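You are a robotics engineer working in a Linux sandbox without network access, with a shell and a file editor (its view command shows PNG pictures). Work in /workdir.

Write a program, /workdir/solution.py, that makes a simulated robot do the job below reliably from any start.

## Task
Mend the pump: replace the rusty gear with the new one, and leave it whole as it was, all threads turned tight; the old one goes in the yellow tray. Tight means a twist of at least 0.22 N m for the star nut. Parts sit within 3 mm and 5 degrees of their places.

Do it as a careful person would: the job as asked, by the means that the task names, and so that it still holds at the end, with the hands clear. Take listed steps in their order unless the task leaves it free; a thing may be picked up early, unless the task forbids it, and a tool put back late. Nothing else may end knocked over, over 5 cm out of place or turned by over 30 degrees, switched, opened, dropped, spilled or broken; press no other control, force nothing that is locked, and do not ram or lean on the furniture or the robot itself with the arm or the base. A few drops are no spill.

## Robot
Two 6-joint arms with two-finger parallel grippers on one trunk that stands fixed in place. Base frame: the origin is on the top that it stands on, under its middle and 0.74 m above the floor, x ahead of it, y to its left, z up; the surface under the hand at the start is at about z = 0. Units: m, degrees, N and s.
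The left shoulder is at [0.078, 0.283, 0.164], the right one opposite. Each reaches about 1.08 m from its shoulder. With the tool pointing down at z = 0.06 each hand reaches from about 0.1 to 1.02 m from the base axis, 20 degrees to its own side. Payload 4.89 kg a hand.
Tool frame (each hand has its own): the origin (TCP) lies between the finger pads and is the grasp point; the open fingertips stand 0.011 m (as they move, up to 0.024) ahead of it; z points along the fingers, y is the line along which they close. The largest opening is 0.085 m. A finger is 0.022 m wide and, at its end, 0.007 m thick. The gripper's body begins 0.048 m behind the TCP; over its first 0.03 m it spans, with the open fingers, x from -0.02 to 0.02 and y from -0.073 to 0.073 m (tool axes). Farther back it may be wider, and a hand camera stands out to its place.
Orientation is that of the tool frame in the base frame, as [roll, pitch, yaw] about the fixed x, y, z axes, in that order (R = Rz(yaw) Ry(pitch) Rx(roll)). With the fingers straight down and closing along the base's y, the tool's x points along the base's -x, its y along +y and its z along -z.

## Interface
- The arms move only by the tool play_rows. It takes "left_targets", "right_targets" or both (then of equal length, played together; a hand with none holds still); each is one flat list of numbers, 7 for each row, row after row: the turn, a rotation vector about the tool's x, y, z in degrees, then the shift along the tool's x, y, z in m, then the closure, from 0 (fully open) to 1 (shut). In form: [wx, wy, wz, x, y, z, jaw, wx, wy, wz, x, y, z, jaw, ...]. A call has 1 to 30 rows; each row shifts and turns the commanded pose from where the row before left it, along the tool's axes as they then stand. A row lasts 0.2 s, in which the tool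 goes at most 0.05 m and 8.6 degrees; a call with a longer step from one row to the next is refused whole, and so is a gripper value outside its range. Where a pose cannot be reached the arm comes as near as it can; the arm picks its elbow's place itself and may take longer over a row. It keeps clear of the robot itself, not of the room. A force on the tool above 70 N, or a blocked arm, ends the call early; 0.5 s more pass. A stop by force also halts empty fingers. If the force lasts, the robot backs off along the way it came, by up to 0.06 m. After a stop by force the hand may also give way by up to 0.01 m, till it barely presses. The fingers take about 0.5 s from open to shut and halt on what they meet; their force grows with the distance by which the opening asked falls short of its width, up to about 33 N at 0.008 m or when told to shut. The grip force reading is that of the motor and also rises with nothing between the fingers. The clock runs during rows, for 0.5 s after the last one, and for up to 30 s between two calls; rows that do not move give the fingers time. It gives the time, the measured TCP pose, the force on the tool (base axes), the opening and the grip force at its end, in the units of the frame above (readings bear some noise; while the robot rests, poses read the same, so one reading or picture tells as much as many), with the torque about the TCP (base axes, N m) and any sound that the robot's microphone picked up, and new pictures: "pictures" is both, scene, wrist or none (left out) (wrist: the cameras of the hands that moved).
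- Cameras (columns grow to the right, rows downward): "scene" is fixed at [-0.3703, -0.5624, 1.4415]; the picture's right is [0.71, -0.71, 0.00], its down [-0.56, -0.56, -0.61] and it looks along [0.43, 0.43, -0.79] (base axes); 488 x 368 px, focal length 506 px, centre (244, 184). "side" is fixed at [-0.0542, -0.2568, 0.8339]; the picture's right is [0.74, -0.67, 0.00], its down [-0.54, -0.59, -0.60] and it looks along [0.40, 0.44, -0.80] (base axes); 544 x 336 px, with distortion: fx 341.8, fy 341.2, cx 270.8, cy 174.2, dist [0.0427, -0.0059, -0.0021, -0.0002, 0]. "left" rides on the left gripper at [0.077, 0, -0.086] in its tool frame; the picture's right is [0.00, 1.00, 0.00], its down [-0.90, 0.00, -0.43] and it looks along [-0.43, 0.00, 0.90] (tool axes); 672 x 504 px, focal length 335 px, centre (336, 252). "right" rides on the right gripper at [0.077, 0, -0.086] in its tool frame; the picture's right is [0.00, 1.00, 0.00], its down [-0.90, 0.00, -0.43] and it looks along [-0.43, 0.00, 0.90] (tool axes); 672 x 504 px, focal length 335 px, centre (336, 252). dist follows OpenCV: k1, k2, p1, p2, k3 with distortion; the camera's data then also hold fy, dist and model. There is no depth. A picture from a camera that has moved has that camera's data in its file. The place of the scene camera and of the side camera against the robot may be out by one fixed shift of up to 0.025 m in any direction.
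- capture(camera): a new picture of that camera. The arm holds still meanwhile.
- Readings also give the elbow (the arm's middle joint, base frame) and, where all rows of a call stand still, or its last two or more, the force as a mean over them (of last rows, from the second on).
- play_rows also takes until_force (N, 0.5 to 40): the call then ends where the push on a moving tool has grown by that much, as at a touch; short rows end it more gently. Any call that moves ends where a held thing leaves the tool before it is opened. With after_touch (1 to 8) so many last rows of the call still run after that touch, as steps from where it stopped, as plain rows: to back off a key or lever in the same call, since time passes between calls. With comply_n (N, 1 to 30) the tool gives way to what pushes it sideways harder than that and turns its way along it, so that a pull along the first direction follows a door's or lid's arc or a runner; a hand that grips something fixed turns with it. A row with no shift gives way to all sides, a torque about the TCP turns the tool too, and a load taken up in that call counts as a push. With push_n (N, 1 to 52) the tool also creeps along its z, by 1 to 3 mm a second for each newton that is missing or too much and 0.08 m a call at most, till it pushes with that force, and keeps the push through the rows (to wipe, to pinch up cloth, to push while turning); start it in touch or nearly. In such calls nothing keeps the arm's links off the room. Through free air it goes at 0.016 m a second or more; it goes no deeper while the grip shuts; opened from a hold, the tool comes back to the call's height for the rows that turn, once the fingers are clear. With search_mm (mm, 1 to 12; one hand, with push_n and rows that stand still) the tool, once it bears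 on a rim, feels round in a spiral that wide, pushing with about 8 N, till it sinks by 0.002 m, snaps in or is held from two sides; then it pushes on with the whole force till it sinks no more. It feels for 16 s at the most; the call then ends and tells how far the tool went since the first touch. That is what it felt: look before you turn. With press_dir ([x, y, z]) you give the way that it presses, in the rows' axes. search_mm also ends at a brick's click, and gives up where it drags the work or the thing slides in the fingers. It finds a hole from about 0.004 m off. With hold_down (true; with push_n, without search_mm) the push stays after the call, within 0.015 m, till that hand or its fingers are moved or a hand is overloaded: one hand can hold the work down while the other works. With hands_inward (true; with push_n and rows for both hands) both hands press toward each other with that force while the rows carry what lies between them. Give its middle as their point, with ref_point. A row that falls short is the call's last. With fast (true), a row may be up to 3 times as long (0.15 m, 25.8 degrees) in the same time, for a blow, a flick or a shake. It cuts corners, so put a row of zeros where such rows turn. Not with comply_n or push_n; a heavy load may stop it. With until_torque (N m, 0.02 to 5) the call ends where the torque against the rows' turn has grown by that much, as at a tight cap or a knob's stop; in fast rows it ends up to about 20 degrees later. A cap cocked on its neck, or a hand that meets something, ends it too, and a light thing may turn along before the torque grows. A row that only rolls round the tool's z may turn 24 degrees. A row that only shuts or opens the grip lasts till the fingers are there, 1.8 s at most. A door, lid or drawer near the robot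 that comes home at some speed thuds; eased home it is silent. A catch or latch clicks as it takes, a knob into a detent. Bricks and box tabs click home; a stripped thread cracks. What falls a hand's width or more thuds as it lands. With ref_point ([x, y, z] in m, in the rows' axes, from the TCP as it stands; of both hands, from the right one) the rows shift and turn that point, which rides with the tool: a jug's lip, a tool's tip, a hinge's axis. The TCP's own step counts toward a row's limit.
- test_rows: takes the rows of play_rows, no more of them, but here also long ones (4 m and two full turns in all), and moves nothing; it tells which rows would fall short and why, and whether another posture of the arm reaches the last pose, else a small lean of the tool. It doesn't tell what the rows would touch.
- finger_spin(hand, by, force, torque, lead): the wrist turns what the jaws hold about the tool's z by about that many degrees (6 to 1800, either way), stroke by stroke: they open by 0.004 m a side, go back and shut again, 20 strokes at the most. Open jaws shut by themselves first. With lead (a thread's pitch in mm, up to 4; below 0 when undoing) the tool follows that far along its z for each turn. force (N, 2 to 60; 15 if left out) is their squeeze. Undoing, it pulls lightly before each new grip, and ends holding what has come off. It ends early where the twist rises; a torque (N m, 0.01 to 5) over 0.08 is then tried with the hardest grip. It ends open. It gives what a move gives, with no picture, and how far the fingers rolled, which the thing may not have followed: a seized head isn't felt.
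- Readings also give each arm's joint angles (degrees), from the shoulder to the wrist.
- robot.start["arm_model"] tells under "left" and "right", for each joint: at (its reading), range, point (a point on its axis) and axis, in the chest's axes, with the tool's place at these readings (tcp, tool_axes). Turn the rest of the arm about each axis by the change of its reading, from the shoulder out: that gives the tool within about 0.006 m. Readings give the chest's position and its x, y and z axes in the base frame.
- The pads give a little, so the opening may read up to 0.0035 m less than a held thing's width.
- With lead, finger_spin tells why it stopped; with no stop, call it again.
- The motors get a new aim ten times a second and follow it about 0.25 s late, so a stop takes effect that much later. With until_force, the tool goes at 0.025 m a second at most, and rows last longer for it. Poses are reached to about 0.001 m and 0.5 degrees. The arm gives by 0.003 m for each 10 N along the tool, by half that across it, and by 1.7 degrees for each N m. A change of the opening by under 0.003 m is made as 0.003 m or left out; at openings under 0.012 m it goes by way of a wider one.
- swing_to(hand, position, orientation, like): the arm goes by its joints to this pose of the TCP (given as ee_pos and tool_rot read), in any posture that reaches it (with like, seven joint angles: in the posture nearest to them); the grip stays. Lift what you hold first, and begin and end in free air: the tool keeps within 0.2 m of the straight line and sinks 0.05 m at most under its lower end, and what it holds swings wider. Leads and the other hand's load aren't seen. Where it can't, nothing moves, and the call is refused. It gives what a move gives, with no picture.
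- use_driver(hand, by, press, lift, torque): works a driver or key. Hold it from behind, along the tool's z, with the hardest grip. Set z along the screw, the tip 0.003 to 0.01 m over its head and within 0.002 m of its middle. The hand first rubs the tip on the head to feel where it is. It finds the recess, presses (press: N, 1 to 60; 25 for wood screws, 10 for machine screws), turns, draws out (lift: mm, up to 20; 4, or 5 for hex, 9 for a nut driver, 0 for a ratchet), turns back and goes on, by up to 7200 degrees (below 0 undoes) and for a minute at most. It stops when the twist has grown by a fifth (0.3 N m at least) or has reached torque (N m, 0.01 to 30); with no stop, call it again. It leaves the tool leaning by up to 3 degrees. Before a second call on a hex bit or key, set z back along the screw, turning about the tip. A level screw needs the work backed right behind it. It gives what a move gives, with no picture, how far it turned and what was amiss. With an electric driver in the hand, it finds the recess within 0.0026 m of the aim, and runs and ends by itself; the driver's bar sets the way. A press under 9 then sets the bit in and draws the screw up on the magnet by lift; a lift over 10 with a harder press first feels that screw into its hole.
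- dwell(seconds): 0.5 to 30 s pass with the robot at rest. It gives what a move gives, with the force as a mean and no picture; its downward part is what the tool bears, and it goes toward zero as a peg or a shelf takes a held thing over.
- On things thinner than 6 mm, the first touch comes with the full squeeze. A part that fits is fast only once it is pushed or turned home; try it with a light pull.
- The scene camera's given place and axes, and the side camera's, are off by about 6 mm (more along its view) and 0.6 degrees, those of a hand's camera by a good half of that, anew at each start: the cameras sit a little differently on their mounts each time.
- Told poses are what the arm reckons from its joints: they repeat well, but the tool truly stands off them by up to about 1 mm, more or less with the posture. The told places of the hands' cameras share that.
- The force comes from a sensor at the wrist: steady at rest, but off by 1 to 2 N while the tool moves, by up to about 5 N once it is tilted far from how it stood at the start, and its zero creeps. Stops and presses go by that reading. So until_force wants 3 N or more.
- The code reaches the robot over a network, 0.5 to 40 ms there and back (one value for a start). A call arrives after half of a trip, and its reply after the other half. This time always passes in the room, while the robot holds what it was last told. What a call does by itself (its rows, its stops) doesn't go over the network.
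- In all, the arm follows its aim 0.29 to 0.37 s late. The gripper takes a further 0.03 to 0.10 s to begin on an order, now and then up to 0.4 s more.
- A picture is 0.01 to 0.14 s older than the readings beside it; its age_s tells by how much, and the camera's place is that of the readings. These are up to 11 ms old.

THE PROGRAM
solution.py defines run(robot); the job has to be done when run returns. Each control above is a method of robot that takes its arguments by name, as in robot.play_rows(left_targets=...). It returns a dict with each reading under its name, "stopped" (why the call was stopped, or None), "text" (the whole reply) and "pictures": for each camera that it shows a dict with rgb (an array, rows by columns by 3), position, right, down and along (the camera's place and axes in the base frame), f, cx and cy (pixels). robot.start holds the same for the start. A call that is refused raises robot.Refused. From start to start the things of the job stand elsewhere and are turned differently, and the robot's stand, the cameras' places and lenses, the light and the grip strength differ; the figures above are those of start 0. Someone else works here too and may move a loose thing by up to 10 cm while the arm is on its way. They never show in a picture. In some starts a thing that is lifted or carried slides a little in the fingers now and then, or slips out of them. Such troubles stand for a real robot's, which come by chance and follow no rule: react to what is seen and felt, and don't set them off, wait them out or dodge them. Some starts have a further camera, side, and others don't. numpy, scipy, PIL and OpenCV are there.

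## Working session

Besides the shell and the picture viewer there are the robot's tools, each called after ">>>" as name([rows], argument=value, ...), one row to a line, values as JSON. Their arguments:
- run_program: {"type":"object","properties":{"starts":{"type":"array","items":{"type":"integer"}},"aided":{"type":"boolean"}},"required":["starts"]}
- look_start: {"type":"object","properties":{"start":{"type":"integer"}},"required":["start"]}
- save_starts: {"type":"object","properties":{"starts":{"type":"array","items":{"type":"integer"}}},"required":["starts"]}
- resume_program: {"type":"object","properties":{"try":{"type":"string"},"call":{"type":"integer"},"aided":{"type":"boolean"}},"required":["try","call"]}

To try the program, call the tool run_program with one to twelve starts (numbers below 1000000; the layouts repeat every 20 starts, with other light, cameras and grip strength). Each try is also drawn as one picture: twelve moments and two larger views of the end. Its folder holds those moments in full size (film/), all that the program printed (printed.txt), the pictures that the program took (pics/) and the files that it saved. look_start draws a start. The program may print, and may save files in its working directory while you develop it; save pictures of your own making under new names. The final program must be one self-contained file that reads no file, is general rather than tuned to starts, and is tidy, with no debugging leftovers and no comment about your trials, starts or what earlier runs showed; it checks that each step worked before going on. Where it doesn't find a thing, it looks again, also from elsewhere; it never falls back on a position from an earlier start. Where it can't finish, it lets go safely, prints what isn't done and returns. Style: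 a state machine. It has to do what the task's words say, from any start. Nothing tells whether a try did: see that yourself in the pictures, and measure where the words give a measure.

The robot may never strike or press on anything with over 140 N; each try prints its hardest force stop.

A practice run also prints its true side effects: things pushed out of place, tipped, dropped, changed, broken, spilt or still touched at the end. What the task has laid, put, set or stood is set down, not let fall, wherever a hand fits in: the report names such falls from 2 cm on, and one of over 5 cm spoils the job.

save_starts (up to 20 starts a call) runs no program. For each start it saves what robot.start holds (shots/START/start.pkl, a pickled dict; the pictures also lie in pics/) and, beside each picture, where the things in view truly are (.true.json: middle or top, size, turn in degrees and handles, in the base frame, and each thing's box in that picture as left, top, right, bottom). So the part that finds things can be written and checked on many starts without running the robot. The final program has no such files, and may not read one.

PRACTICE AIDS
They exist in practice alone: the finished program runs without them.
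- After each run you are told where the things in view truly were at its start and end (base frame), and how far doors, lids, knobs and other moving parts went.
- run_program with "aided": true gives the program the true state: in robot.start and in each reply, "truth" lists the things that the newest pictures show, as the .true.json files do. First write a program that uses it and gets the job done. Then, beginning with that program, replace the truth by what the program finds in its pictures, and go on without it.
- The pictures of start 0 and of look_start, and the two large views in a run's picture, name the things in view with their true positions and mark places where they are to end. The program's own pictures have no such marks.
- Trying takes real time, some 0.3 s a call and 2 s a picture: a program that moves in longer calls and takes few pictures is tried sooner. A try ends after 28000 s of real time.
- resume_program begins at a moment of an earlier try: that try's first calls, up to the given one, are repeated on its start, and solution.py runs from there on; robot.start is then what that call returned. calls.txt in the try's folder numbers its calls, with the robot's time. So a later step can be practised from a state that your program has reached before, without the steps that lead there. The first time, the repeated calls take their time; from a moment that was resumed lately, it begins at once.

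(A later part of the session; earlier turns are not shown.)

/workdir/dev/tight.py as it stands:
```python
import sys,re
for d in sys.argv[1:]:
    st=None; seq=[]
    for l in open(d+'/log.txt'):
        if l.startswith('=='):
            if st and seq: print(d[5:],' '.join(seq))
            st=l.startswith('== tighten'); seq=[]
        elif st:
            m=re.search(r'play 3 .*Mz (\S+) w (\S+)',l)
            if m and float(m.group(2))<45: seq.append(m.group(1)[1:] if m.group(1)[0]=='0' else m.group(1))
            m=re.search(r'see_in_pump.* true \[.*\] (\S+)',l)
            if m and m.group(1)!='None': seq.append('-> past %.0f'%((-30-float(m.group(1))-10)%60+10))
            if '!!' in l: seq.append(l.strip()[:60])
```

>>> run_program(starts=[33,34,36,37,38,39,40,42,43,46,47,50], aided=true)

```text
start 33: the program ran to its end; ended at 878 s after 460 calls; force stops 0; side effects: none; picture: runs/030_start33/film.png
truly, at the start (base frame, m): drive gear middle [0.245, 0.118, 0.063], turned -90.0 degrees; new gear middle [0.144, 0.037, 0.02], turned 105.0 degrees; bearing plate middle [0.245, 0.1, 0.055], turned -90.0 degrees; pump cover middle [0.245, 0.1, 0.069], turned -90.0 degrees; star nut middle [0.245, 0.151, 0.089], turned -90.0 degrees; star nut middle [0.245, 0.049, 0.089], turned -90.0 degrees; yellow tray top [0.265, -0.26, 0.004], turned -90.0 degrees; repair tool box lid middle [0.589, -0.33, 0.167], turned to -0.0 degrees (shut 0.0, open 105.0); leaflet middle [0.522, 0.175, 0.133], turned -91.0 degrees; repair tool box middle [0.59, -0.33, 0.062], turned -90.0 degrees
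truly, at the end (base frame, m): drive gear middle [0.245, 0.118, 0.063], turned -91.0 degrees; bearing plate middle [0.245, 0.1, 0.055], turned -90.0 degrees; pump cover middle [0.245, 0.1, 0.069], turned -90.0 degrees; star nut middle [0.245, 0.151, 0.089], turned 59.0 degrees; star nut middle [0.245, 0.049, 0.089], turned -121.0 degrees; rusty gear middle [0.265, -0.263, 0.024], turned -75.0 degrees; yellow tray top [0.265, -0.26, 0.004], turned -90.0 degrees; worn parts tray middle [0.265, -0.26, 0.013], turned -90.0 degrees; repair tool box lid middle [0.589, -0.33, 0.167], turned to -0.0 degrees (shut 0.0, open 105.0); repair tool box middle [0.59, -0.33, 0.062], turned -90.0 degrees
truly, parts that move: repair tool box lid turns from 0 (shut) to 105 (open) degrees: -0 at the start, -0 to -0 on the way, -0 at the end
grasp: the new gear is no longer where it was
offer_nut: the front star nut slipped out of the fingers
The pump is mended and the rusty gear is in the tray.

start 34: the program ran to its end; ended at 823 s after 432 calls; force stops 0; side effects: none; picture: runs/030_start34/film.png
truly, at the start (base frame, m): new gear middle [0.094, -0.044, 0.02], turned 167.0 degrees; bearing plate middle [0.245, 0.1, 0.055], turned -90.0 degrees; pump cover middle [0.245, 0.1, 0.069], turned -90.0 degrees; star nut middle [0.245, 0.151, 0.089], turned -90.0 degrees; star nut middle [0.245, 0.049, 0.089], turned -90.0 degrees; yellow tray top [0.283, -0.158, 0.004], turned 76.0 degrees; repair tool box lid middle [0.589, -0.33, 0.167], turned to -0.0 degrees (shut 0.0, open 105.0); leaflet middle [0.483, 0.118, 0.133], turned -89.0 degrees; repair tool box middle [0.59, -0.33, 0.062], turned -90.0 degrees; worn parts tray middle [0.283, -0.158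, 0.013], turned 76.0 degrees
truly, at the end (base frame, m): drive gear middle [0.245, 0.118, 0.063], turned -90.0 degrees; new gear middle [0.245, 0.082, 0.05], turned 135.0 degrees; bearing plate middle [0.245, 0.1, 0.055], turned -90.0 degrees; pump cover middle [0.245, 0.1, 0.069], turned -90.0 degrees; star nut middle [0.245, 0.151, 0.089], turned -121.0 degrees; star nut middle [0.245, 0.049, 0.089], turned 57.0 degrees; rusty gear middle [0.283, -0.159, 0.024], turned -75.0 degrees; yellow tray top [0.283, -0.158, 0.004], turned 76.0 degrees; worn parts tray middle [0.283, -0.158, 0.013], turned 76.0 degrees; repair tool box lid middle [0.589, -0.33, 0.167], turned to -0.0 degrees (shut 0.0, open 105.0); leaflet middle [0.483, 0.118, 0.133], turned -89.0 degrees; repair tool box middle [0.59, -0.33, 0.062], turned -90.0 degrees
truly, parts that move: repair tool box lid turns from 0 (shut) to 105 (open) degrees: -0 at the start, -0 to -0 on the way, -0 at the end
The pump is mended and the rusty gear is in the tray.

start 36: the program ran to its end; ended at 821 s after 445 calls; force stops 0; side effects: none; picture: runs/030_start36/film.png
truly, at the start (base frame, m): drive gear middle [0.195, 0.168, 0.063], turned -90.0 degrees; new gear middle [0.265, -0.014, 0.02], turned 123.0 degrees; bearing plate middle [0.195, 0.15, 0.055], turned -90.0 degrees; pump cover middle [0.195, 0.15, 0.069], turned -90.0 degrees; star nut middle [0.195, 0.201, 0.089], turned -90.0 degrees; star nut middle [0.195, 0.099, 0.089], turned -90.0 degrees; yellow tray top [0.215, -0.21, 0.004], turned -90.0 degrees; repair tool box lid middle [0.539, -0.28, 0.167], turned to -0.0 degrees (shut 0.0, open 105.0); leaflet middle [0.457, 0.265, 0.133], turned -82.0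 degrees; repair tool box middle [0.54, -0.28, 0.062], turned -90.0 degrees
truly, at the end (base frame, m): drive gear middle [0.195, 0.168, 0.063], turned -90.0 degrees; new gear middle [0.195, 0.132, 0.05], turned 135.0 degrees; bearing plate middle [0.195, 0.15, 0.055], turned -90.0 degrees; pump cover middle [0.195, 0.15, 0.069], turned -90.0 degrees; star nut middle [0.195, 0.201, 0.089], turned -60.0 degrees; star nut middle [0.195, 0.099, 0.089], turned -121.0 degrees; rusty gear middle [0.215, -0.213, 0.024], turned -75.0 degrees; yellow tray top [0.215, -0.21, 0.004], turned -90.0 degrees; worn parts tray middle [0.215, -0.21, 0.013], turned -90.0 degrees; repair tool box lid middle [0.539, -0.28, 0.167], turned to -0.0 degrees (shut 0.0, open 105.0); repair tool box middle [0.54, -0.28, 0.062], turned -90.0 degrees
truly, parts that move: repair tool box lid turns from 0 (shut) to 105 (open) degrees: -0 at the start, -0 to -0 on the way, -0 at the end
park: the cover slipped out of the fingers
The pump is mended and the rusty gear is in the tray.

start 37: the program ran to its end; ended at 792 s after 650 calls; force stops 0; side effects: none; picture: runs/030_start37/film.png
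truly, at the start (base frame, m): drive gear middle [0.145, 0.168, 0.063], turned -90.0 degrees; new gear middle [-0.009, -0.097, 0.02], turned -178.0 degrees; bearing plate middle [0.145, 0.15, 0.055], turned -90.0 degrees; pump cover middle [0.145, 0.15, 0.069], turned -90.0 degrees; star nut middle [0.145, 0.201, 0.089], turned -90.0 degrees; star nut middle [0.145, 0.099, 0.089], turned -90.0 degrees; yellow tray top [0.165, -0.21, 0.004], turned -90.0 degrees; leaflet middle [0.403, 0.238, 0.133], turned -76.0 degrees; repair tool box lid middle [0.489, -0.28, 0.167], turned to -0.0 degrees (shut 0.0, open 105.0); repair tool box middle [0.49, -0.28, 0.062], turned -90.0 degrees
truly, at the end (base frame, m): drive gear middle [0.145, 0.168, 0.063], turned -91.0 degrees; new gear middle [0.145, 0.132, 0.05], turned -166.0 degrees; bearing plate middle [0.145, 0.15, 0.055], turned -90.0 degrees; pump cover middle [0.145, 0.15, 0.069], turned -90.0 degrees; star nut middle [0.145, 0.201, 0.089], turned -120.0 degrees; star nut middle [0.145, 0.099, 0.089], turned -121.0 degrees; rusty gear middle [0.164, -0.213, 0.024], turned -75.0 degrees; yellow tray top [0.165, -0.21, 0.004], turned -90.0 degrees; worn parts tray middle [0.165, -0.21, 0.013], turned -90.0 degrees; repair tool box lid middle [0.489, -0.28, 0.167], turned to -0.0 degrees (shut 0.0, open 105.0); repair tool box middle [0.49, -0.28, 0.062], turned -90.0 degrees
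truly, parts that move: repair tool box lid turns from 0 (shut) to 105 (open) degrees: -0 at the start, -0 to -0 on the way, -0 at the end
The pump is mended and the rusty gear is in the tray.

start 38: the program ran to its end; ended at 784 s after 429 calls; force stops 0; side effects: none; picture: runs/030_start38/film.png
truly, at the start (base frame, m): new gear middle [0.21, 0.214, 0.02], turned 141.0 degrees; bearing plate middle [0.245, 0.1, 0.055], turned -90.0 degrees; pump cover middle [0.245, 0.1, 0.069], turned -90.0 degrees; star nut middle [0.245, 0.151, 0.089], turned -90.0 degrees; star nut middle [0.245, 0.049, 0.089], turned -90.0 degrees; yellow tray top [0.265, -0.26, 0.004], turned -90.0 degrees; repair tool box lid middle [0.589, -0.33, 0.167], turned to -0.0 degrees (shut 0.0, open 105.0); leaflet middle [0.509, 0.238, 0.133], turned -91.0 degrees; repair tool box middle [0.59, -0.33, 0.062], turned -90.0 degrees; worn parts tray middle [0.265, -0.26, 0.013], turned -90.0 degrees
truly, at the end (base frame, m): drive gear middle [0.245, 0.118, 0.063], turned -90.0 degrees; new gear middle [0.245, 0.082, 0.05], turned 135.0 degrees; bearing plate middle [0.245, 0.1, 0.055], turned -90.0 degrees; pump cover middle [0.245, 0.1, 0.069], turned -90.0 degrees; star nut middle [0.245, 0.151, 0.089], turned -120.0 degrees; star nut middle [0.245, 0.049, 0.089], turned 59.0 degrees; rusty gear middle [0.266, -0.263, 0.024], turned -75.0 degrees; yellow tray top [0.265, -0.26, 0.004], turned -90.0 degrees; worn parts tray middle [0.265, -0.26, 0.013], turned -90.0 degrees; repair tool box lid middle [0.589, -0.33, 0.167], turned to -0.0 degrees (shut 0.0, open 105.0); repair tool box middle [0.59, -0.33, 0.062], turned -90.0 degrees
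truly, parts that move: repair tool box lid turns from 0 (shut) to 105 (open) degrees: -0 at the start, -0 to -0 on the way, -0 at the end
The pump is mended and the rusty gear is in the tray.

start 39: the program ran to its end; ended at 787 s after 423 calls; force stops 0; side effects: none; picture: runs/030_start39/film.png
truly, at the start (base frame, m): drive gear middle [0.245, 0.118, 0.063], turned -90.0 degrees; new gear middle [0.144, 0.004, 0.02], turned -122.0 degrees; bearing plate middle [0.245, 0.1, 0.055], turned -90.0 degrees; pump cover middle [0.245, 0.1, 0.069], turned -90.0 degrees; star nut middle [0.245, 0.151, 0.089], turned -90.0 degrees; star nut middle [0.245, 0.049, 0.089], turned -90.0 degrees; yellow tray top [0.265, -0.26, 0.004], turned -90.0 degrees; repair tool box lid middle [0.589, -0.33, 0.167], turned to -0.0 degrees (shut 0.0, open 105.0); repair tool box middle [0.59, -0.33, 0.062], turned -90.0 degrees; leaflet middle [0.43, 0.169, 0.133], turned -82.0 degrees
truly, at the end (base frame, m): drive gear middle [0.245, 0.118, 0.063], turned -90.0 degrees; new gear middle [0.245, 0.082, 0.05], turned -135.0 degrees; bearing plate middle [0.246, 0.1, 0.055], turned -90.0 degrees; pump cover middle [0.246, 0.1, 0.069], turned -90.0 degrees; star nut middle [0.245, 0.151, 0.089], turned -125.0 degrees; star nut middle [0.245, 0.049, 0.089], turned -121.0 degrees; rusty gear middle [0.264, -0.26, 0.024], turned -75.0 degrees; yellow tray top [0.265, -0.26, 0.004], turned -90.0 degrees; worn parts tray middle [0.265, -0.26, 0.013], turned -90.0 degrees; repair tool box lid middle [0.589, -0.33, 0.167], turned to -0.0 degrees (shut 0.0, open 105.0); repair tool box middle [0.59, -0.33, 0.062], turned -90.0 degrees
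truly, parts that move: repair tool box lid turns from 0 (shut) to 105 (open) degrees: -0 at the start, -0 to -0 on the way, -0 at the end
The pump is mended and the rusty gear is in the tray.

start 40: the program ran to its end; ended at 797 s after 431 calls; force stops 1, the hardest at 70 N; side effects: none; picture: runs/030_start40/film.png
truly, at the start (base frame, m): drive gear middle [0.245, 0.118, 0.063], turned -90.0 degrees; new gear middle [0.128, 0.132, 0.02], turned -24.0 degrees; bearing plate middle [0.245, 0.1, 0.055], turned -90.0 degrees; pump cover middle [0.245, 0.1, 0.069], turned -90.0 degrees; star nut middle [0.245, 0.151, 0.089], turned -90.0 degrees; star nut middle [0.245, 0.049, 0.089], turned -90.0 degrees; yellow tray top [0.272, -0.151, 0.004], turned 163.0 degrees; repair tool box lid middle [0.589, -0.33, 0.167], turned to -0.0 degrees (shut 0.0, open 105.0); leaflet middle [0.499, 0.196, 0.133], turned -95.0 degrees; repair tool box middle [0.59, -0.33, 0.062], turned -90.0 degrees; worn parts tray middle [0.272, -0.151, 0.013], turned 163.0 degrees
truly, at the end (base frame, m): drive gear middle [0.245, 0.118, 0.063], turned -90.0 degrees; bearing plate middle [0.245, 0.101, 0.055], turned -90.0 degrees; pump cover middle [0.244, 0.1, 0.069], turned -90.0 degrees; star nut middle [0.245, 0.151, 0.089], turned -120.0 degrees; star nut middle [0.245, 0.049, 0.089], turned -120.0 degrees; rusty gear middle [0.271, -0.151, 0.024], turned -75.0 degrees; yellow tray top [0.272, -0.151, 0.004], turned 163.0 degrees; worn parts tray middle [0.272, -0.151, 0.013], turned 163.0 degrees; repair tool box lid middle [0.589, -0.33, 0.167], turned to -0.0 degrees (shut 0.0, open 105.0); repair tool box middle [0.59, -0.33, 0.062],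 turned -90.0 degrees
truly, parts that move: repair tool box lid turns from 0 (shut) to 105 (open) degrees: -0 at the start, -0 to -0 on the way, -0 at the end
unscrew: stopped in row 2 (right hand): the force on the tool passed its limit at 70 N (the readings are from after the stop); the commanded pose is now the measured one
The pump is mended and the rusty gear is in the tray.

start 42: the program ran to its end; ended at 782 s after 486 calls; force stops 0; side effects: none; picture: runs/030_start42/film.png
truly, at the start (base frame, m): drive gear middle [0.195, 0.168, 0.063], turned -90.0 degrees; new gear middle [0.05, 0.134, 0.02], turned 25.0 degrees; bearing plate middle [0.195, 0.15, 0.055], turned -90.0 degrees; pump cover middle [0.195, 0.15, 0.069], turned -90.0 degrees; star nut middle [0.195, 0.201, 0.089], turned -90.0 degrees; star nut middle [0.195, 0.099, 0.089], turned -90.0 degrees; yellow tray top [0.215, -0.21, 0.004], turned -90.0 degrees; leaflet middle [0.436, 0.271, 0.133], turned -98.0 degrees; repair tool box lid middle [0.539, -0.28, 0.167], turned to -0.0 degrees (shut 0.0, open 105.0); worn parts tray middle [0.215, -0.21, 0.013], turned -90.0 degrees
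truly, at the end (base frame, m): drive gear middle [0.195, 0.168, 0.063], turned -90.0 degrees; new gear middle [0.195, 0.132, 0.05], turned -15.0 degrees; bearing plate middle [0.195, 0.15, 0.055], turned -90.0 degrees; pump cover middle [0.195, 0.15, 0.069], turned -90.0 degrees; star nut middle [0.195, 0.201, 0.089], turned -118.0 degrees; star nut middle [0.195, 0.099, 0.089], turned 64.0 degrees; rusty gear middle [0.214, -0.211, 0.024], turned -75.0 degrees; yellow tray top [0.215, -0.21, 0.004], turned -90.0 degrees; worn parts tray middle [0.215, -0.21, 0.013], turned -90.0 degrees; repair tool box lid middle [0.539, -0.28, 0.167], turned to -0.0 degrees (shut 0.0, open 105.0); repair tool box middle [0.54, -0.28, 0.062], turned -90.0 degrees
truly, parts that move: repair tool box lid turns from 0 (shut) to 105 (open) degrees: -0 at the start, -0 to -0 on the way, -0 at the end
grasp: the cover is no longer where it was
The pump is mended and the rusty gear is in the tray.

start 43: the program ran to its end; ended at 791 s after 494 calls; force stops 0; side effects: none; picture: runs/030_start43/film.png
truly, at the start (base frame, m): drive gear middle [0.195, 0.168, 0.063], turned -90.0 degrees; new gear middle [0.059, 0.118, 0.02], turned -6.0 degrees; bearing plate middle [0.195, 0.15, 0.055], turned -90.0 degrees; pump cover middle [0.195, 0.15, 0.069], turned -90.0 degrees; star nut middle [0.195, 0.201, 0.089], turned -90.0 degrees; star nut middle [0.195, 0.099, 0.089], turned -90.0 degrees; yellow tray top [0.215, -0.21, 0.004], turned -90.0 degrees; repair tool box lid middle [0.539, -0.28, 0.167], turned to -0.0 degrees (shut 0.0, open 105.0); repair tool box middle [0.54, -0.28, 0.062], turned -90.0 degrees; leaflet middle [0.379, 0.161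, 0.133], turned -82.0 degrees; worn parts tray middle [0.215, -0.21, 0.013], turned -90.0 degrees
truly, at the end (base frame, m): drive gear middle [0.195, 0.168, 0.063], turned -92.0 degrees; new gear middle [0.195, 0.132, 0.05], turned -45.0 degrees; bearing plate middle [0.195, 0.15, 0.055], turned -90.0 degrees; pump cover middle [0.195, 0.15, 0.069], turned -90.0 degrees; star nut middle [0.195, 0.201, 0.089], turned 56.0 degrees; star nut middle [0.195, 0.099, 0.089], turned 64.0 degrees; rusty gear middle [0.214, -0.209, 0.024], turned -75.0 degrees; yellow tray top [0.215, -0.21, 0.004], turned -90.0 degrees; worn parts tray middle [0.215, -0.21, 0.013], turned -90.0 degrees; repair tool box lid middle [0.539, -0.28, 0.167], turned to -0.0 degrees (shut 0.0, open 105.0); repair tool box middle [0.54, -0.28, 0.062], turned -90.0 degrees; leaflet middle [0.379, 0.161, 0.133], turned -82.0 degrees
truly, parts that move: repair tool box lid turns from 0 (shut) to 105 (open) degrees: -0 at the start, -0 to -0 on the way, -0 at the end
The pump is mended and the rusty gear is in the tray.

start 46: the program ran to its end; ended at 844 s after 452 calls; force stops 0; side effects: none; picture: runs/030_start46/film.png
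truly, at the start (base frame, m): drive gear middle [0.295, 0.118, 0.063], turned -90.0 degrees; new gear middle [0.421, 0.122, 0.02], turned -130.0 degrees; bearing plate middle [0.295, 0.1, 0.055], turned -90.0 degrees; pump cover middle [0.295, 0.1, 0.069], turned -90.0 degrees; star nut middle [0.295, 0.151, 0.089], turned -90.0 degrees; star nut middle [0.295, 0.049, 0.089], turned -90.0 degrees; yellow tray top [0.325, -0.129, 0.004], turned -32.0 degrees; leaflet middle [0.585, 0.107, 0.133], turned -93.0 degrees; repair tool box lid middle [0.639, -0.33, 0.167], turned to -0.0 degrees (shut 0.0, open 105.0); worn parts tray middle [0.325, -0.129, 0.013], turned -32.0 degrees; repair tool box middle [0.64, -0.33, 0.062], turned -90.0 degrees
truly, at the end (base frame, m): drive gear middle [0.295, 0.118, 0.063], turned -92.0 degrees; new gear middle [0.295, 0.082, 0.05], turned -165.0 degrees; bearing plate middle [0.295, 0.1, 0.055], turned -90.0 degrees; pump cover middle [0.295, 0.1, 0.069], turned -90.0 degrees; star nut middle [0.295, 0.151, 0.089], turned 59.0 degrees; star nut middle [0.295, 0.049, 0.089], turned 63.0 degrees; rusty gear middle [0.324, -0.129, 0.024], turned -75.0 degrees; yellow tray top [0.325, -0.129, 0.004], turned -32.0 degrees; worn parts tray middle [0.325, -0.129, 0.013], turned -32.0 degrees; repair tool box lid middle [0.639, -0.33, 0.167], turned to -0.0 degrees (shut 0.0, open 105.0); leaflet middle [0.585, 0.107, 0.133], turned -93.0 degrees; repair tool box middle [0.64, -0.33, 0.062], turned -90.0 degrees
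truly, parts that move: repair tool box lid turns from 0 (shut) to 105 (open) degrees: -0 at the start, -0 to -0 on the way, -0 at the end
The pump is mended and the rusty gear is in the tray.

start 47: the program ran to its end; ended at 871 s after 520 calls; force stops 0; side effects: none; picture: runs/030_start47/film.png
truly, at the start (base frame, m): new gear middle [0.237, 0.123, 0.02], turned -62.0 degrees; bearing plate middle [0.145, 0.1, 0.055], turned -90.0 degrees; pump cover middle [0.145, 0.1, 0.069], turned -90.0 degrees; star nut middle [0.145, 0.151, 0.089], turned -90.0 degrees; star nut middle [0.145, 0.049, 0.089], turned -90.0 degrees; yellow tray top [0.165, -0.26, 0.004], turned -90.0 degrees; repair tool box lid middle [0.489, -0.33, 0.167], turned to -0.0 degrees (shut 0.0, open 105.0); leaflet middle [0.436, 0.135, 0.133], turned -86.0 degrees; repair tool box middle [0.49, -0.33, 0.062], turned -90.0 degrees
truly, at the end (base frame, m): drive gear middle [0.145, 0.118, 0.063], turned -91.0 degrees; new gear middle [0.145, 0.082, 0.05], turned -15.0 degrees; bearing plate middle [0.145, 0.1, 0.055], turned -90.0 degrees; pump cover middle [0.145, 0.1, 0.069], turned -90.0 degrees; star nut middle [0.145, 0.151, 0.089], turned 174.0 degrees; star nut middle [0.145, 0.049, 0.089], turned 59.0 degrees; rusty gear middle [0.164, -0.217, 0.024], turned -75.0 degrees; yellow tray top [0.165, -0.26, 0.004], turned -90.0 degrees; worn parts tray middle [0.165, -0.26, 0.013], turned -90.0 degrees; repair tool box lid middle [0.489, -0.33, 0.167], turned to -0.0 degrees (shut 0.0, open 105.0); repair tool box middle [0.49, -0.33, 0.062], turned -90.0 degrees
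truly, parts that move: repair tool box lid turns from 0 (shut) to 105 (open) degrees: -0 at the start, -0 to -0 on the way, -0 at the end
discard: the arm fell short
offer_nut: the rear star nut slipped out of the fingers
The pump is mended and the rusty gear is in the tray.

start 50: the program ran to its end; ended at 866 s after 483 calls; force stops 0; side effects: none; picture: runs/030_start50/film.png
truly, at the start (base frame, m): drive gear middle [0.195, 0.068, 0.063], turned -90.0 degrees; new gear middle [0.25, -0.141, 0.02], turned -119.0 degrees; bearing plate middle [0.195, 0.05, 0.055], turned -90.0 degrees; pump cover middle [0.195, 0.05, 0.069], turned -90.0 degrees; star nut middle [0.195, 0.101, 0.089], turned -90.0 degrees; star nut middle [0.195, -0.001, 0.089], turned -90.0 degrees; yellow tray top [0.215, -0.31, 0.004], turned -90.0 degrees; repair tool box lid middle [0.539, -0.38, 0.167], turned to -0.0 degrees (shut 0.0, open 105.0); leaflet middle [0.457, 0.101, 0.133], turned -89.0 degrees; repair tool box middle [0.54, -0.38, 0.062], turned -90.0 degrees
truly, at the end (base frame, m): drive gear middle [0.195, 0.068, 0.063], turned -91.0 degrees; new gear middle [0.195, 0.032, 0.05], turned -136.0 degrees; bearing plate middle [0.195, 0.05, 0.055], turned -90.0 degrees; pump cover middle [0.195, 0.05, 0.069], turned -90.0 degrees; star nut middle [0.195, 0.101, 0.089], turned 57.0 degrees; star nut middle [0.195, -0.001, 0.089], turned 59.0 degrees; rusty gear middle [0.237, -0.266, 0.024], turned -104.0 degrees; yellow tray top [0.215, -0.31, 0.004], turned -90.0 degrees; worn parts tray middle [0.215, -0.31, 0.013], turned -90.0 degrees; repair tool box lid middle [0.539, -0.38, 0.167], turned to -0.0 degrees (shut 0.0, open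 105.0); repair tool box middle [0.54, -0.38, 0.062], turned -90.0 degrees
truly, parts that move: repair tool box lid turns from 0 (shut) to 105 (open) degrees: -0 at the start, -0 to -0 on the way, -0 at the end
discard: the arm fell short
grasp: the new gear is no longer where it was
The pump is mended and the rusty gear is in the tray.
```

```bash
cd /workdir; N=8 python3 dev/sum.py runs/030_*; python3 dev/tight.py runs/030_*
```

```text
--- 030_start33
  park take off front nut c80 |  in hand 0.81 [ -0.1 0.1 -34.6 0. 0. ] -> [ 0.2 0.1 -32.5 0.1 0.2]
  grasp fit new gear c209 |  shows_at new gear False [143.3 37.5 0.2 -0.1 0. ] 0.00 true [0.098, -0.017, 0.02] 87.0 0
  grasp fit new gear c209 | !! Setback the new gear is no longer where it was [143.7 37. 46.4 60. 179.9]
  offer_nut fit front nut c286 | !! Slipped [200.2 -34.4 140.6 -90.1 179.9]
  find fit front nut c291 |  sight_tumbled front star nut True False [199.5 -34.1 0.1 90. 0. ] mid [199.5 -34.1 11.1] true [0.2, -0.035, 0.011] 150.0 0
  inspect [] c450 | END real 1287 cpu 96 clock 878
--- 030_start34
  discard discard rusty gear c195 |  in hand 0.69 [ -0. 0.1 -46.9 -179.9 0.3] -> [ -0.1 0.2 -48.2 177.1 0.3]
  fit fit cover c256 |  in hand 0.88 [ -0.2 0.1 -22.7 -179.9 0.2] -> [ -0.2 0.1 -27.3 -179.9 0. ]
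  offer_nut fit front nut c275 |  in hand 0.84 [ -0.2 0. -34.7 0. 0. ] -> [ -0.2 0.1 -32.1 0.1 0.5]
  inspect [] c422 | END real 1179 cpu 61 clock 823
--- 030_start36
  park take off front nut c81 |  shows_at new gear False [260.8 -21.6 -0.6 19.6 0. ] 0.09 true [0.265, -0.014, 0.02] 123.0 0
  park take off cover c157 |  in hand 0.88 [ -0.7 0. -23.3 180. 0.2] -> [ -0.4 0.2 -27.8 180. 0.2]
  park take off cover c157 | !! Slipped [346.3 -59.8 38.8 -90. 179.9]
  find take off cover c165 |  sight_tumbled cover True False [334. -60.1 -0.7 -89.8 0. ] mid [334. -60. 8.3] true [0.334, -0.06, 0.009] -90.0 0
  park take off plate c195 |  in hand 0.92 [ -0.2 0.5 -17.1 -179.6 0.1] -> [ -0. 0.1 -21.5 -179.9 0.5]
  inspect [] c435 | END real 1209 cpu 73 clock 820
--- 030_start37
  park take off rear nut c140 |  in hand 0.82 [ -0.5 0.1 -34.8 -0. 0.1] -> [ -0.4 0.2 -33.5 -0. 4.3]
  inspect [] c640 | END real 1318 cpu 69 clock 792
--- 030_start38
  park take off rear nut c147 |  in hand 0.84 [ 0.1 -0.2 -34.7 -0. 0. ] -> [ 0.4 0.1 -30.7 0.1 0.2]
  fit fit new gear c217 |  in hand 0.80 [ -0.5 0. -47.4 -90. 0.2] -> [ -0.8 -0. -49.6 -90.2 0.2]
  inspect [] c419 | END real 1167 cpu 57 clock 784
--- 030_start39
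  discard discard rusty gear c188 |  in hand 0.48 [ 0.3 0.2 -47.7 180. 0.2] -> [ -0.2 -0. -47.3 179.9 0.3]
  inspect [] c413 | END real 1136 cpu 60 clock 787
--- 030_start40
  unscrew take off front nut c36 | !! Setback stopped in row 2 (right hand): the force on the tool passed its limit at 70 N (the readings are from after the stop); the commanded pose is
  inspect [] c421 | END real 1204 cpu 64 clock 797
--- 030_start42
  park take off plate c176 |  shows_at new gear False [ 56.7 128.5 -0.4 10.1 0. ] 0.12 true [0.05, 0.134, 0.02] 25.0 0
  grasp fit cover c305 |  shows_at cover False [330.4 -29.2 -0.3 -89.9 0. ] 0.01 true [0.318, -0.091, 0.009] -89.0 0
  grasp fit cover c305 | !! Setback the cover is no longer where it was [330.8 -28.9 71.7 89.9 179.7]
  find fit cover c308 |  shows_at cover False [330.4 -29.2 -0.3 -89.9 0. ] 0.00 true [0.316, -0.102, 0.009] -89.0 0
  inspect [] c476 | END real 1232 cpu 62 clock 782
--- 030_start43
  park take off front nut c87 |  in hand 0.80 [ -0.2 -0.1 -34.6 -0. 0.3] -> [ 0.1 -0.1 -30.6 -0.1 0.2]
  fit fit plate c304 |  in hand 0.90 [ -0.9 -0.1 -20. 179.9 0.1] -> [ -0.6 -0.2 -21.1 179.9 0.3]
  offer_nut fit rear nut c418 |  in hand 0.83 [ -0.5 -0.1 -34.4 0.2 0. ] -> [ -0.4 -0.1 -32.2 -0.2 0.1]
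  inspect [] c484 | END real 1187 cpu 63 clock 791
--- 030_start46
  park take off front nut c84 |  in hand 0.81 [ 0.2 -0.1 -33.8 -0. 0.1] -> [ 0.1 0.1 -35.1 -0.5 0.4]
  offer_nut fit front nut c299 |  in hand 0.84 [ 0.1 0.2 -33.8 -0.2 0.1] -> [ 0.3 0.2 -32.4 0.1 0.4]
  inspect [] c442 | END real 1218 cpu 63 clock 844
--- 030_start47
  discard discard rusty gear c227 | !! Setback the arm fell short [ 189. -237. 54. 0.1 179.9]
  recover discard rusty gear c235 |  in hand 0.34 [ -0.8 -0.2 -47.4 180. 0.1] -> [ -0.8 -0.1 -47.3 -179.9 0.5]
  grasp discard rusty gear c248 |  shows_at rusty gear False [ 159.8 -125.2 0.1 -89.9 0. ] 0.20 true [0.158, -0.126, 0.02] -75.0 0
  discard discard rusty gear c254 |  in hand 0.49 [ 0.1 -0.4 -46.7 -180. 0.1] -> [ 0.3 -0.1 -46.8 -180. 0.2]
  offer_nut fit rear nut c422 | !! Slipped [185.7 -43.8 150.1 124.1 179.5]
  find fit rear nut c427 |  sight_tumbled rear star nut True False [246.9 26.7 0.1 102.6 0. ] mid [246.9 26.7 11.1] true [0.247, 0.027, 0.011] 103.0 0
  inspect [] c510 | END real 1298 cpu 112 clock 871
--- 030_start50
  discard discard rusty gear c198 |  in hand 0.48 [ 0.1 0.2 -47.8 179.9 0.2] -> [ -0.2 -0. -47.9 179.9 0.2]
  discard discard rusty gear c198 | !! Setback the arm fell short [ 239.9 -288.6 54.8 -36.9 179.8]
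  grasp fit new gear c254 |  shows_at new gear False [ 249.6 -140.8 0.7 15.8 0. ] 0.00 true [0.19, -0.16, 0.02] -133.0 0
  grasp fit new gear c254 | !! Setback the new gear is no longer where it was [ 249. -141.1 97.7 -157.4 179.8]
  inspect [] c473 | END real 1288 cpu 66 clock 866
030_start33 .12 .09 .15 .10 .29 .36 .23 .32 .47 .54 -> past 31
030_start33 .11 .13 .19 .24 .21 .35 .41 .43 .48 .56 -> past 31
030_start34 .11 .15 .17 .21 .30 .22 .30 .33 .34 .45 .55 -> past 33
030_start34 .11 .11 .14 .24 .25 .34 .37 .39 .58 .58 -> past 31
030_start36 .11 .14 .18 .22 .26 .29 .40 .31 .46 .53 -> past 31
030_start36 .07 .11 .12 .16 .28 .29 .34 .34 .41 .45 .53 -> past 30
030_start37 .11 .15 .17 .26 .11 .23 .36 .36 .53 .53 -> past 31
030_start37 .12 .11 .15 .16 .25 .15 .28 .36 .39 .47 .55 -> past 30
030_start38 .07 .13 .06 .10 .18 .23 .32 .35 .48 .46 -> past 31
030_start38 .10 .13 .17 .23 .34 .26 .44 .39 .52 .58 -> past 30
030_start39 .04 .05 .09 .11 .20 .26 .28 .38 .37 .40 .48 -> past 31
030_start39 .07 .08 .12 .17 .26 .33 .20 .26 .37 .33 .42 .80 -> past 35
030_start40 .09 .13 .15 .18 .26 .20 .25 .32 .50 .47 -> past 30
030_start40 .09 .11 .18 .22 .29 .42 .33 .41 .48 .51 -> past 30
030_start42 .06 .09 .09 .15 .26 .23 .22 .40 .44 -> past 26
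030_start42 .05 .09 .12 .14 .19 .26 .29 .43 .35 .46 -> past 28
030_start43 .10 .11 .15 .01 .28 .21 .47 .44 -> past 26
030_start43 .04 .12 .15 .13 .21 .24 .26 .35 .35 .43 .52 .57 -> past 34
030_start46 .10 .15 .18 .22 .37 .41 .47 .43 -> past 27
030_start46 .11 .14 .19 .22 .31 .35 .37 .42 .60 .70 -> past 31
030_start47 .09 .10 .19 .21 .11 .29 .36 .40 .48 .45 -> past 31
030_start47 .08 .13 .16 .22 .19 .32 .23 .35 .37 .42 .50 .74 -> past 36
030_start50 .13 .14 .19 .20 .23 .40 .36 .43 .52 .47 -> past 31
030_start50 .09 .10 .14 .19 .11 .21 .41 .28 .42 .61 .38 .65 -> past 33
```

```bash
cd /workdir; grep -n -B22 -A16 '^!!' runs/030_start40/log.txt | cut -c1-220
```

```text
21-  look 8 [241.   96.2 179.8  29.9   0.1] w 85.0
22-    play 11  [241.1  96.3 179.8  90.1   0. ] e [ 0.4  0.3 -0.2] F [0.4 0.1 0.7] Mz 0.01 w 85.0  
23-  look 9 [241.1  96.3 179.8  90.1   0. ] w 85.0
24-== find ('take off', 'front star nut')  clock 58 real 177 cpu 29 call 30
25-    play 5  [245.1  48.9 159.7  90.1   0. ] e [ 0.  -0.2 -0.3] F [ 0.2 -0.3  1.3] Mz 0.01 w 85.0  
26-  look 10 [245.1  48.9 159.7  90.1   0. ] w 85.0
27-    see_in_pump front star nut True [245.1  49.1  78.  -90.    0. ] 0.86 true [0.245, 0.049, 0.089] -90.0 0
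28-== reach_for_nut ('take off', 'front star nut')  clock 67 real 193 cpu 30 call 33
29-    play 11  [245.3  49.2 136.2  30.    0.1] e [ 0.2  0.  -0.4] F [0.  0.2 0.6] Mz 0.01 w 59.3  
30-    play 7 {'until_force': 5} [245.3  49.  111.2  30.    0.1] e [ 0.2 -0.1 -0.4] F [ 0.1 -0.5  0.4] Mz 0.01 w 59.3  
31-== unscrew ('take off', 'front star nut')  clock 74 real 200 cpu 31 call 36
32-    play 3  [245.4  49.  111.2  30.    0.1] e [ 0.3 -0.1 -0.4] F [ 0.2 -0.6  0.5] Mz 0.02 w 59.3  
33-    play 2  [245.3  49.3 111.5  30.    0.1] e [ 0.2  0.2 -0.1] F [ 0.6 -0.6  0.3] Mz 0.01 w 35.5  
34-    play 8  [ 244.7   48.9  112.2 -149.9    0.1] e [-0.4 -0.2 -0. ] F [-2.3 -3.2  2.3] Mz -0.03 w 35.5  
35-    play 10  [245.7  49.3 112.1  29.9   0.2] e [ 0.5  0.1 -0.1] F [-0.1  0.2 -0.1] Mz 0.01 w 59.7  
36-    play 2  [245.7  49.4 112.4  30.1   0.2] e [0.6 0.3 0.2] F [-0.6  0.4  0.5] Mz 0.02 w 35.5  
37-    play 8  [ 244.4   49.1  112.8 -149.8    0.3] e [-0.7 -0.  -0.1] F [-2.6 -2.   1.8] Mz -0.04 w 35.5  
38-    play 10  [245.1  49.2 112.8  30.    0.1] e [ 0.   0.  -0.1] F [ 1.  -0.1  0.4] Mz 0.01 w 59.7  
39-    play 2  [245.1  49.2 113.   30.    0.1] e [0.  0.1 0.1] F [ 1.  -0.1  0.5] Mz 0.01 w 35.5  
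40-    play 8  [ 244.5   49.   113.7 -150.     0.1] e [-0.6 -0.1  0.2] F [ 0.   0.2 -0.6] Mz -0.03 w 35.5  
41-    play 10  [245.7  49.4 113.4  29.7   0.1] e [ 0.5  0.2 -0.1] F [-0.1 -0.3  0.6] Mz 0.01 w 59.7  
42-    play 2  [245.2  49.1 114.4  30.2   0.2] e [0. 0. 0.] F [0.  0.  0.7] Mz 0.01 w 40.2 row 2 (right hand): the force on the tool passed its limit at 70 
43:!!  Setback stopped in row 2 (right hand): the force on the tool passed its limit at 70 N (the readings are from after the stop); the commanded pose is now the measured one [245.2  49.1 114.4 157.1 179.8]
44-== recover ('take off', 'front star nut')  clock 97 real 244 cpu 31 call 47
45-    play 1  [245.2  49.1 114.3  30.2   0.2] e [ 0.   0.  -0.1] F [ 0.1 -0.1  0.8] Mz 0.01 w 57.7  
46-    play 2  [245.   49.1 133.7  30.2   0.2] e [-0.1  0.  -0.2] F [ 0.4  0.1 -0.5] Mz 0.01 w 57.7  
47-    play 1  [245.   49.1 133.7  30.2   0.2] e [-0.1  0.  -0.2] F [ 0.6  0.  -0.5] Mz 0.01 w 84.2  
48-== find ('take off', 'front star nut')  clock 100 real 248 cpu 31 call 50
49-    play 11  [244.8  48.9 160.3  89.9   0.1] e [-0.2 -0.2  0.2] F [ 0.9 -1.  -0.4] Mz 0.00 w 84.2  
50-  look 11 [244.8  48.9 160.3  89.9   0.1] w 84.2
51-    see_in_pump front star nut True [245.1  49.1  79.7 -29.6   0. ] 0.82 true [0.245, 0.049, 0.091] 90.0 0
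52-== reach_for_nut ('take off', 'front star nut')  clock 103 real 254 cpu 32 call 53
53-    play 11  [245.   48.7 138.5  30.6   0.1] e [-0.  -0.3  0.1] F [ 0.4 -0.7 -0.1] Mz 0.01 w 59.7  
54-    play 7 {'until_force': 5} [245.2  48.9 113.2  30.6   0.1] e [ 0.1 -0.2 -0.1] F [-0.2  0.1  0.9] Mz 0.02 w 59.7  
55-== unscrew ('take off', 'front star nut')  clock 110 real 259 cpu 32 call 56
56-    play 3  [245.2  49.  113.4  30.6   0.1] e [ 0.1 -0.1  0. ] F [-0.1 -0.1  0.8] Mz 0.03 w 59.7  
57-    play 2  [245.1  49.2 113.7  30.3   0.2] e [0.  0.1 0.3] F [-0.8 -0.2  3.6] Mz -0.02 w 35.5  
58-    play 8  [ 244.9   48.9  114.4 -149.7    0.2] e [-0.2 -0.2  0.4] F [ 0.4 -0.1  1.3] Mz -0.01 w 35.5  
59-    play 10  [244.9  48.7 114.1  30.3   0.1] e [-0.1 -0.4  0.1] F [ 0.4 -0.6  0.3] Mz 0.01 w 59.7  
```

```bash
cd /workdir; sed -n 44,50p runs/030_start40/calls.txt | cut -c1-420; for s in 47 50; do grep -n -B7 -A12 'fell short' runs/030_start$s/log.txt | cut -c1-200; done
```

```text
44 91.0 s play_rows
45 93.2 s play_rows
46 96.1 s play_rows
47 97.1 s play_rows
48 98.1 s play_rows
49 99.2 s play_rows
50 100.4 s play_rows
253-    play 15  [ 188.5 -237.7  112.6   90.2    0.1] e [-0.2 -0.6  0.5] F [ 0.3  0.4 -1.9] Mz 0.01 w 18.1  
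254-  look 23 [ 188.5 -237.7  112.6   90.2    0.1] w 18.1
255-    shows_at tray True [ 165.  -260.3    0.1   90.1    0. ] 0.91 true [0.165, -0.26, 0.013] -90.0 0
256-    sight tray True [ 165.  -260.3    0.1   90.1    0. ] 0.91 true [0.165, -0.26, 0.013] -90.0 0
257-    in hand 0.67 [  -0.7   -0.3  -47.4 -179.8    0.1] -> [ -0.8  -0.2 -47.4 180.    0.1]
258-    play 10 {'until_force': 4} [ 189.1 -237.1   63.3   90.1    0.1] e [ 0.2 -0.1 -0.2] F [ 0.3  0.1 -1. ] Mz -0.01 w 18.1  
259-    play 10 {'until_force': 4} [ 189.  -237.    54.    90.1    0.1] e [0. 0. 0.] F [ 0.3  0.5 -1.3] Mz 0.00 w 18.1  
260:!!  Setback the arm fell short [ 189.  -237.    54.     0.1  179.9]
261-== recover ('discard', 'rusty gear')  clock 373 real 580 cpu 48 call 235
262-    play 5  [ 188.5 -237.   162.4   90.1    0.1] e [-0.2  0.  -0. ] F [ 0.3  0.  -2. ] Mz -0.02 w 18.1  
263-    play 8  [ 159.8 -124.   107.7   90.1    0.1] e [-0.2  0.2  0.1] F [-0.1  0.2 -1.3] Mz 0.00 w 18.1  
264-  look 24 [ 159.8 -124.   107.7   90.1    0.1] w 18.1
265-    in hand 0.34 [ -0.8  -0.2 -47.4 180.    0.1] -> [  -0.8   -0.1  -47.3 -179.9    0.5]
266-    play 10 {'until_force': 4} [ 159.9 -124.2   59.2   90.1    0.1] e [-0.2  0.  -0.2] F [ 0.1  0.5 -1. ] Mz 0.02 w 18.1  
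267-    play 10 {'until_force': 4} [ 160.  -124.4   47.6   90.1    0.2] e [-0.2 -0.2 -0. ] F [-0.4  0.  -1.3] Mz 0.00 w 18.1 row 8 (right hand): the force on the tool changed by as much as  
268-    play 1  [ 160.1 -124.3   47.5   90.1    0.1] e [-0.1 -0.1 -0.1] F [0.  0.1 0.2] Mz 0.01 w 35.9  
269-    play 4  [ 159.8 -124.2  137.7   90.1    0.1] e [-0.3  0.   0. ] F [ 0.2  0.  -0.1] Mz -0.01 w 35.9  
270-== find ('discard', 'rusty gear')  clock 385 real 595 cpu 49 call 243
271-    play 2  [ 160.1 -125.8  170.2   90.1    0.1] e [ 0.  -0.4  0.2] F [ 0.4  0.4 -0.1] Mz -0.01 w 35.9  
272-  look 25 [ 160.1 -125.8  170.2   90.1    0.1] w 35.9
223-    play 15  [ 239.6 -288.4  112.9   90.     0.1] e [ 0.1 -0.1  0.1] F [-0.9 -0.3 -0.9] Mz 0.00 w 17.9  
224-  look 23 [ 239.6 -288.4  112.9   90.     0.1] w 17.9
225-    shows_at tray True [ 215.1 -310.4    0.7   90.     0. ] 0.82 true [0.215, -0.31, 0.013] -90.0 0
226-    sight tray True [ 215.1 -310.4    0.7   90.     0. ] 0.82 true [0.215, -0.31, 0.013] -90.0 0
227-    in hand 0.48 [  0.1   0.2 -47.8 179.9   0.2] -> [ -0.2  -0.  -47.9 179.9   0.2]
228-    play 10 {'until_force': 4} [ 239.4 -288.4   64.9   90.     0.2] e [ 0.2 -0.3  0.2] F [-0.7  0.2 -0.7] Mz 0.01 w 17.9  
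229-    play 11 {'until_force': 4} [ 239.9 -288.6   54.8   90.     0.2] e [0. 0. 0.] F [-1.  -0.6 -1. ] Mz 0.01 w 17.9  
230:!!  Setback the arm fell short [ 239.9 -288.6   54.8  -36.9  179.8]
231-== recover ('discard', 'rusty gear')  clock 391 real 598 cpu 43 call 206
232-    play 5  [ 239.4 -288.3  162.5   90.     0.2] e [-0.2  0.1 -0.2] F [-0.7  0.1 -1.6] Mz -0.01 w 17.9  
233-    play 16  [299.7  20.7 110.    0.2   0.4] e [-0.   0.3  0. ] F [-1.  -0.1 -1.1] Mz 0.01 w 17.9  
234-  look 24 [299.7  20.7 110.    0.2   0.4] w 17.9
235-    in hand 0.58 [ -0.2  -0.  -47.9 179.9   0.2] -> [ -0.3  -0.  -47.9 179.6   0.2]
236-    play 10 {'until_force': 4} [299.7  20.5  60.9   0.2   0.4] e [-0.4  0.2  0.1] F [-0.3 -0.2 -0.7] Mz 0.00 w 17.9  
237-    play 11 {'until_force': 4} [299.7  20.6  48.9   0.2   0.4] e [-0.5  0.4 -0. ] F [-0.7 -0.8 -0.4] Mz 0.01 w 17.9 row 9 (right hand): the force on the tool changed by as much as  
238-    play 1  [299.7  20.6  48.9   0.2   0.4] e [-0.5  0.4 -0. ] F [-0.5 -0.7  0.9] Mz 0.01 w 35.2  
239-    play 3  [300.1  21.2 137.4   0.2   0.2] e [-0.1  0.7 -0.2] F [-0.9 -0.4 -0.1] Mz 0.00 w 35.2  
240-== find ('discard', 'rusty gear')  clock 405 real 615 cpu 43 call 214
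241-    play 15  [299.2  20.7 169.6  90.1   0.1] e [-0.2 -0.1 -0.3] F [-0.6 -0.1  0.2] Mz 0.00 w 35.2  
242-  look 25 [299.2  20.7 169.6  90.1   0.1] w 35.2
```

```bash
cd /workdir; for d in runs/030_*; do echo -n "${d:9}: "; grep -E '^    (shows_at|see_in_pump|sight) rusty' $d/log.txt | sed -E 's/.*(shows_at|see_in_pump|sight) rusty gear (True|False) \[[^]]*\] ([0-9.]+).*/\1:\3/' | grep -v '^sight:' | sed 's/shows_at/s/;s/see_in_pump/P/' | tr '\n' ' '; awk '/^== /{st=$0} /in hand/ && st ~ /rusty/ {printf "H:%s ", $3}' $d/log.txt; echo -n " | new "; grep -E '^    (shows_at|see_in_pump) new' $d/log.txt | sed -E 's/.*(shows_at|see_in_pump|sight) new gear (True|False) \[[^]]*\] ([0-9.]+).*/\1:\3/' | sed 's/shows_at/s/;s/see_in_pump/P/' | tr '\n' ' ';  awk '/^== /{st=$0} /in hand/ && st ~ /new gear/ {printf "H:%s ", $3}' $d/log.txt; echo; done; sed -n 272,292p runs/030_start47/log.txt | cut -c1-180
```

```text
start33: P:0.60 s:0.71 s:0.68 H:0.53  | new s:0.86 s:0.82 s:0.00 s:0.00 s:0.85 s:0.80 s:0.75 P:0.72 H:0.69 
start34: P:0.59 s:0.69 s:0.69 H:0.69  | new s:0.86 s:0.83 s:0.80 s:0.75 P:0.79 H:0.67 
start36: P:0.62 s:0.68 s:0.68 H:0.69  | new s:0.09 s:0.87 s:0.85 s:0.83 s:0.71 P:0.71 H:0.70 
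start37: P:0.59 s:0.65 s:0.64 H:0.60  | new s:0.21 s:0.85 s:0.78 s:0.69 P:0.81 H:0.72 
start38: P:0.65 s:0.71 s:0.69 H:0.71  | new s:0.14 s:0.83 s:0.83 s:0.76 P:0.80 H:0.80 
start39: P:0.50 s:0.68 s:0.69 H:0.48  | new s:0.86 s:0.85 s:0.81 s:0.69 P:0.78 H:0.72 
start40: P:0.60 s:0.68 s:0.68 H:0.70  | new s:0.12 s:0.84 s:0.83 s:0.74 P:0.79 H:0.71 
start42: P:0.58 s:0.64 s:0.64 H:0.59  | new s:0.12 s:0.87 s:0.87 s:0.84 s:0.70 P:0.74 H:0.65 
start43: P:0.54 s:0.71 s:0.70 H:0.76  | new s:0.87 s:0.83 s:0.77 s:0.75 P:0.72 H:0.74 
start46: P:0.54 s:0.68 s:0.69 H:0.58  | new s:0.91 s:0.92 s:0.83 s:0.59 s:0.88 s:0.85 s:0.82 s:0.63 P:0.81 H:0.79 H:0.58 
start47: P:0.55 s:0.58 s:0.64 s:0.68 s:0.20 s:0.62 s:0.59 H:0.67 H:0.34 H:0.49  | new s:0.83 s:0.80 s:0.76 s:0.68 P:0.73 H:0.71 
start50: P:0.52 s:0.69 s:0.66 s:0.67 s:0.76 s:0.67 s:0.67 H:0.48 H:0.58 H:0.60  | new s:0.88 s:0.00 s:0.00 s:0.86 s:0.85 s:0.72 P:0.81 H:0.67 
  look 25 [ 160.1 -125.8  170.2   90.1    0.1] w 35.9
    shows_at rusty gear True [ 159.7 -125.5    0.1  -89.8    0. ] 0.58 true [0.159, -0.126, 0.02] -75.0 0
    sight rusty gear True [ 159.7 -125.5    0.1  -89.8    0. ] 0.58 true [0.159, -0.126, 0.02] -75.0 0
== reach ('discard', 'rusty gear')  clock 386 real 598 cpu 50 call 246
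    play 3  [ 160.2 -125.7   97.2   90.1    0.1] e [ 0.4 -0.2  0.2] F [ 0.2  0.  -0.3] Mz 0.01 w 42.0  
== grasp ('discard', 'rusty gear')  clock 390 real 603 cpu 51 call 248
  look 26 [ 160.2 -125.7   97.2   90.1    0.1] w 42.0
    shows_at rusty gear True [ 159.8 -125.3    0.1  -90.     0. ] 0.64 true [0.159, -0.126, 0.02] -75.0 0
    play 2  [ 159.5 -125.5   92.1   90.1    0.1] e [-0.2 -0.2  0.1] F [-0.1  0.6  0.1] Mz 0.00 w 42.0  
    play 12 {'until_force': 5} [ 159.4 -125.1   46.7   90.1    0.1] e [-0.3  0.2 -0.2] F [ 0.3 -0.2  0.2] Mz 0.00 w 42.0  
  look 27 [ 159.4 -125.1   46.7   90.1    0.1] w 42.0
    shows_at rusty gear True [ 159.8 -125.2    0.1  -89.9    0. ] 0.68 true [0.159, -0.126, 0.02] -75.0 0
    play 1  [ 159.4 -125.2   46.8   90.1    0.1] e [-0.3  0.1 -0.1] F [ 0.2 -0.5  0.5] Mz 0.00 w 18.1  
  look 28 [ 159.4 -125.2   46.8   90.1    0.1] w 18.1
    shows_at rusty gear False [ 159.8 -125.2    0.1  -89.9    0. ] 0.20 true [0.158, -0.126, 0.02] -75.0 0
== lift ('discard', 'rusty gear')  clock 396 real 612 cpu 52 call 254
== discard ('discard', 'rusty gear')  clock 396 real 612 cpu 52 call 254
    out of reach 2 4 [ 164.6 -260.3  110.9   90.     0.1]
    out of reach 3 4 [ 164.6 -238.3   50.9   90.     0.1]
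    out of reach 3 4 [ 188.6 -260.2   50.9   90.     0.1]
    out of reach 3 4 [ 188.6 -238.2   50.9   90.     0.1]
```

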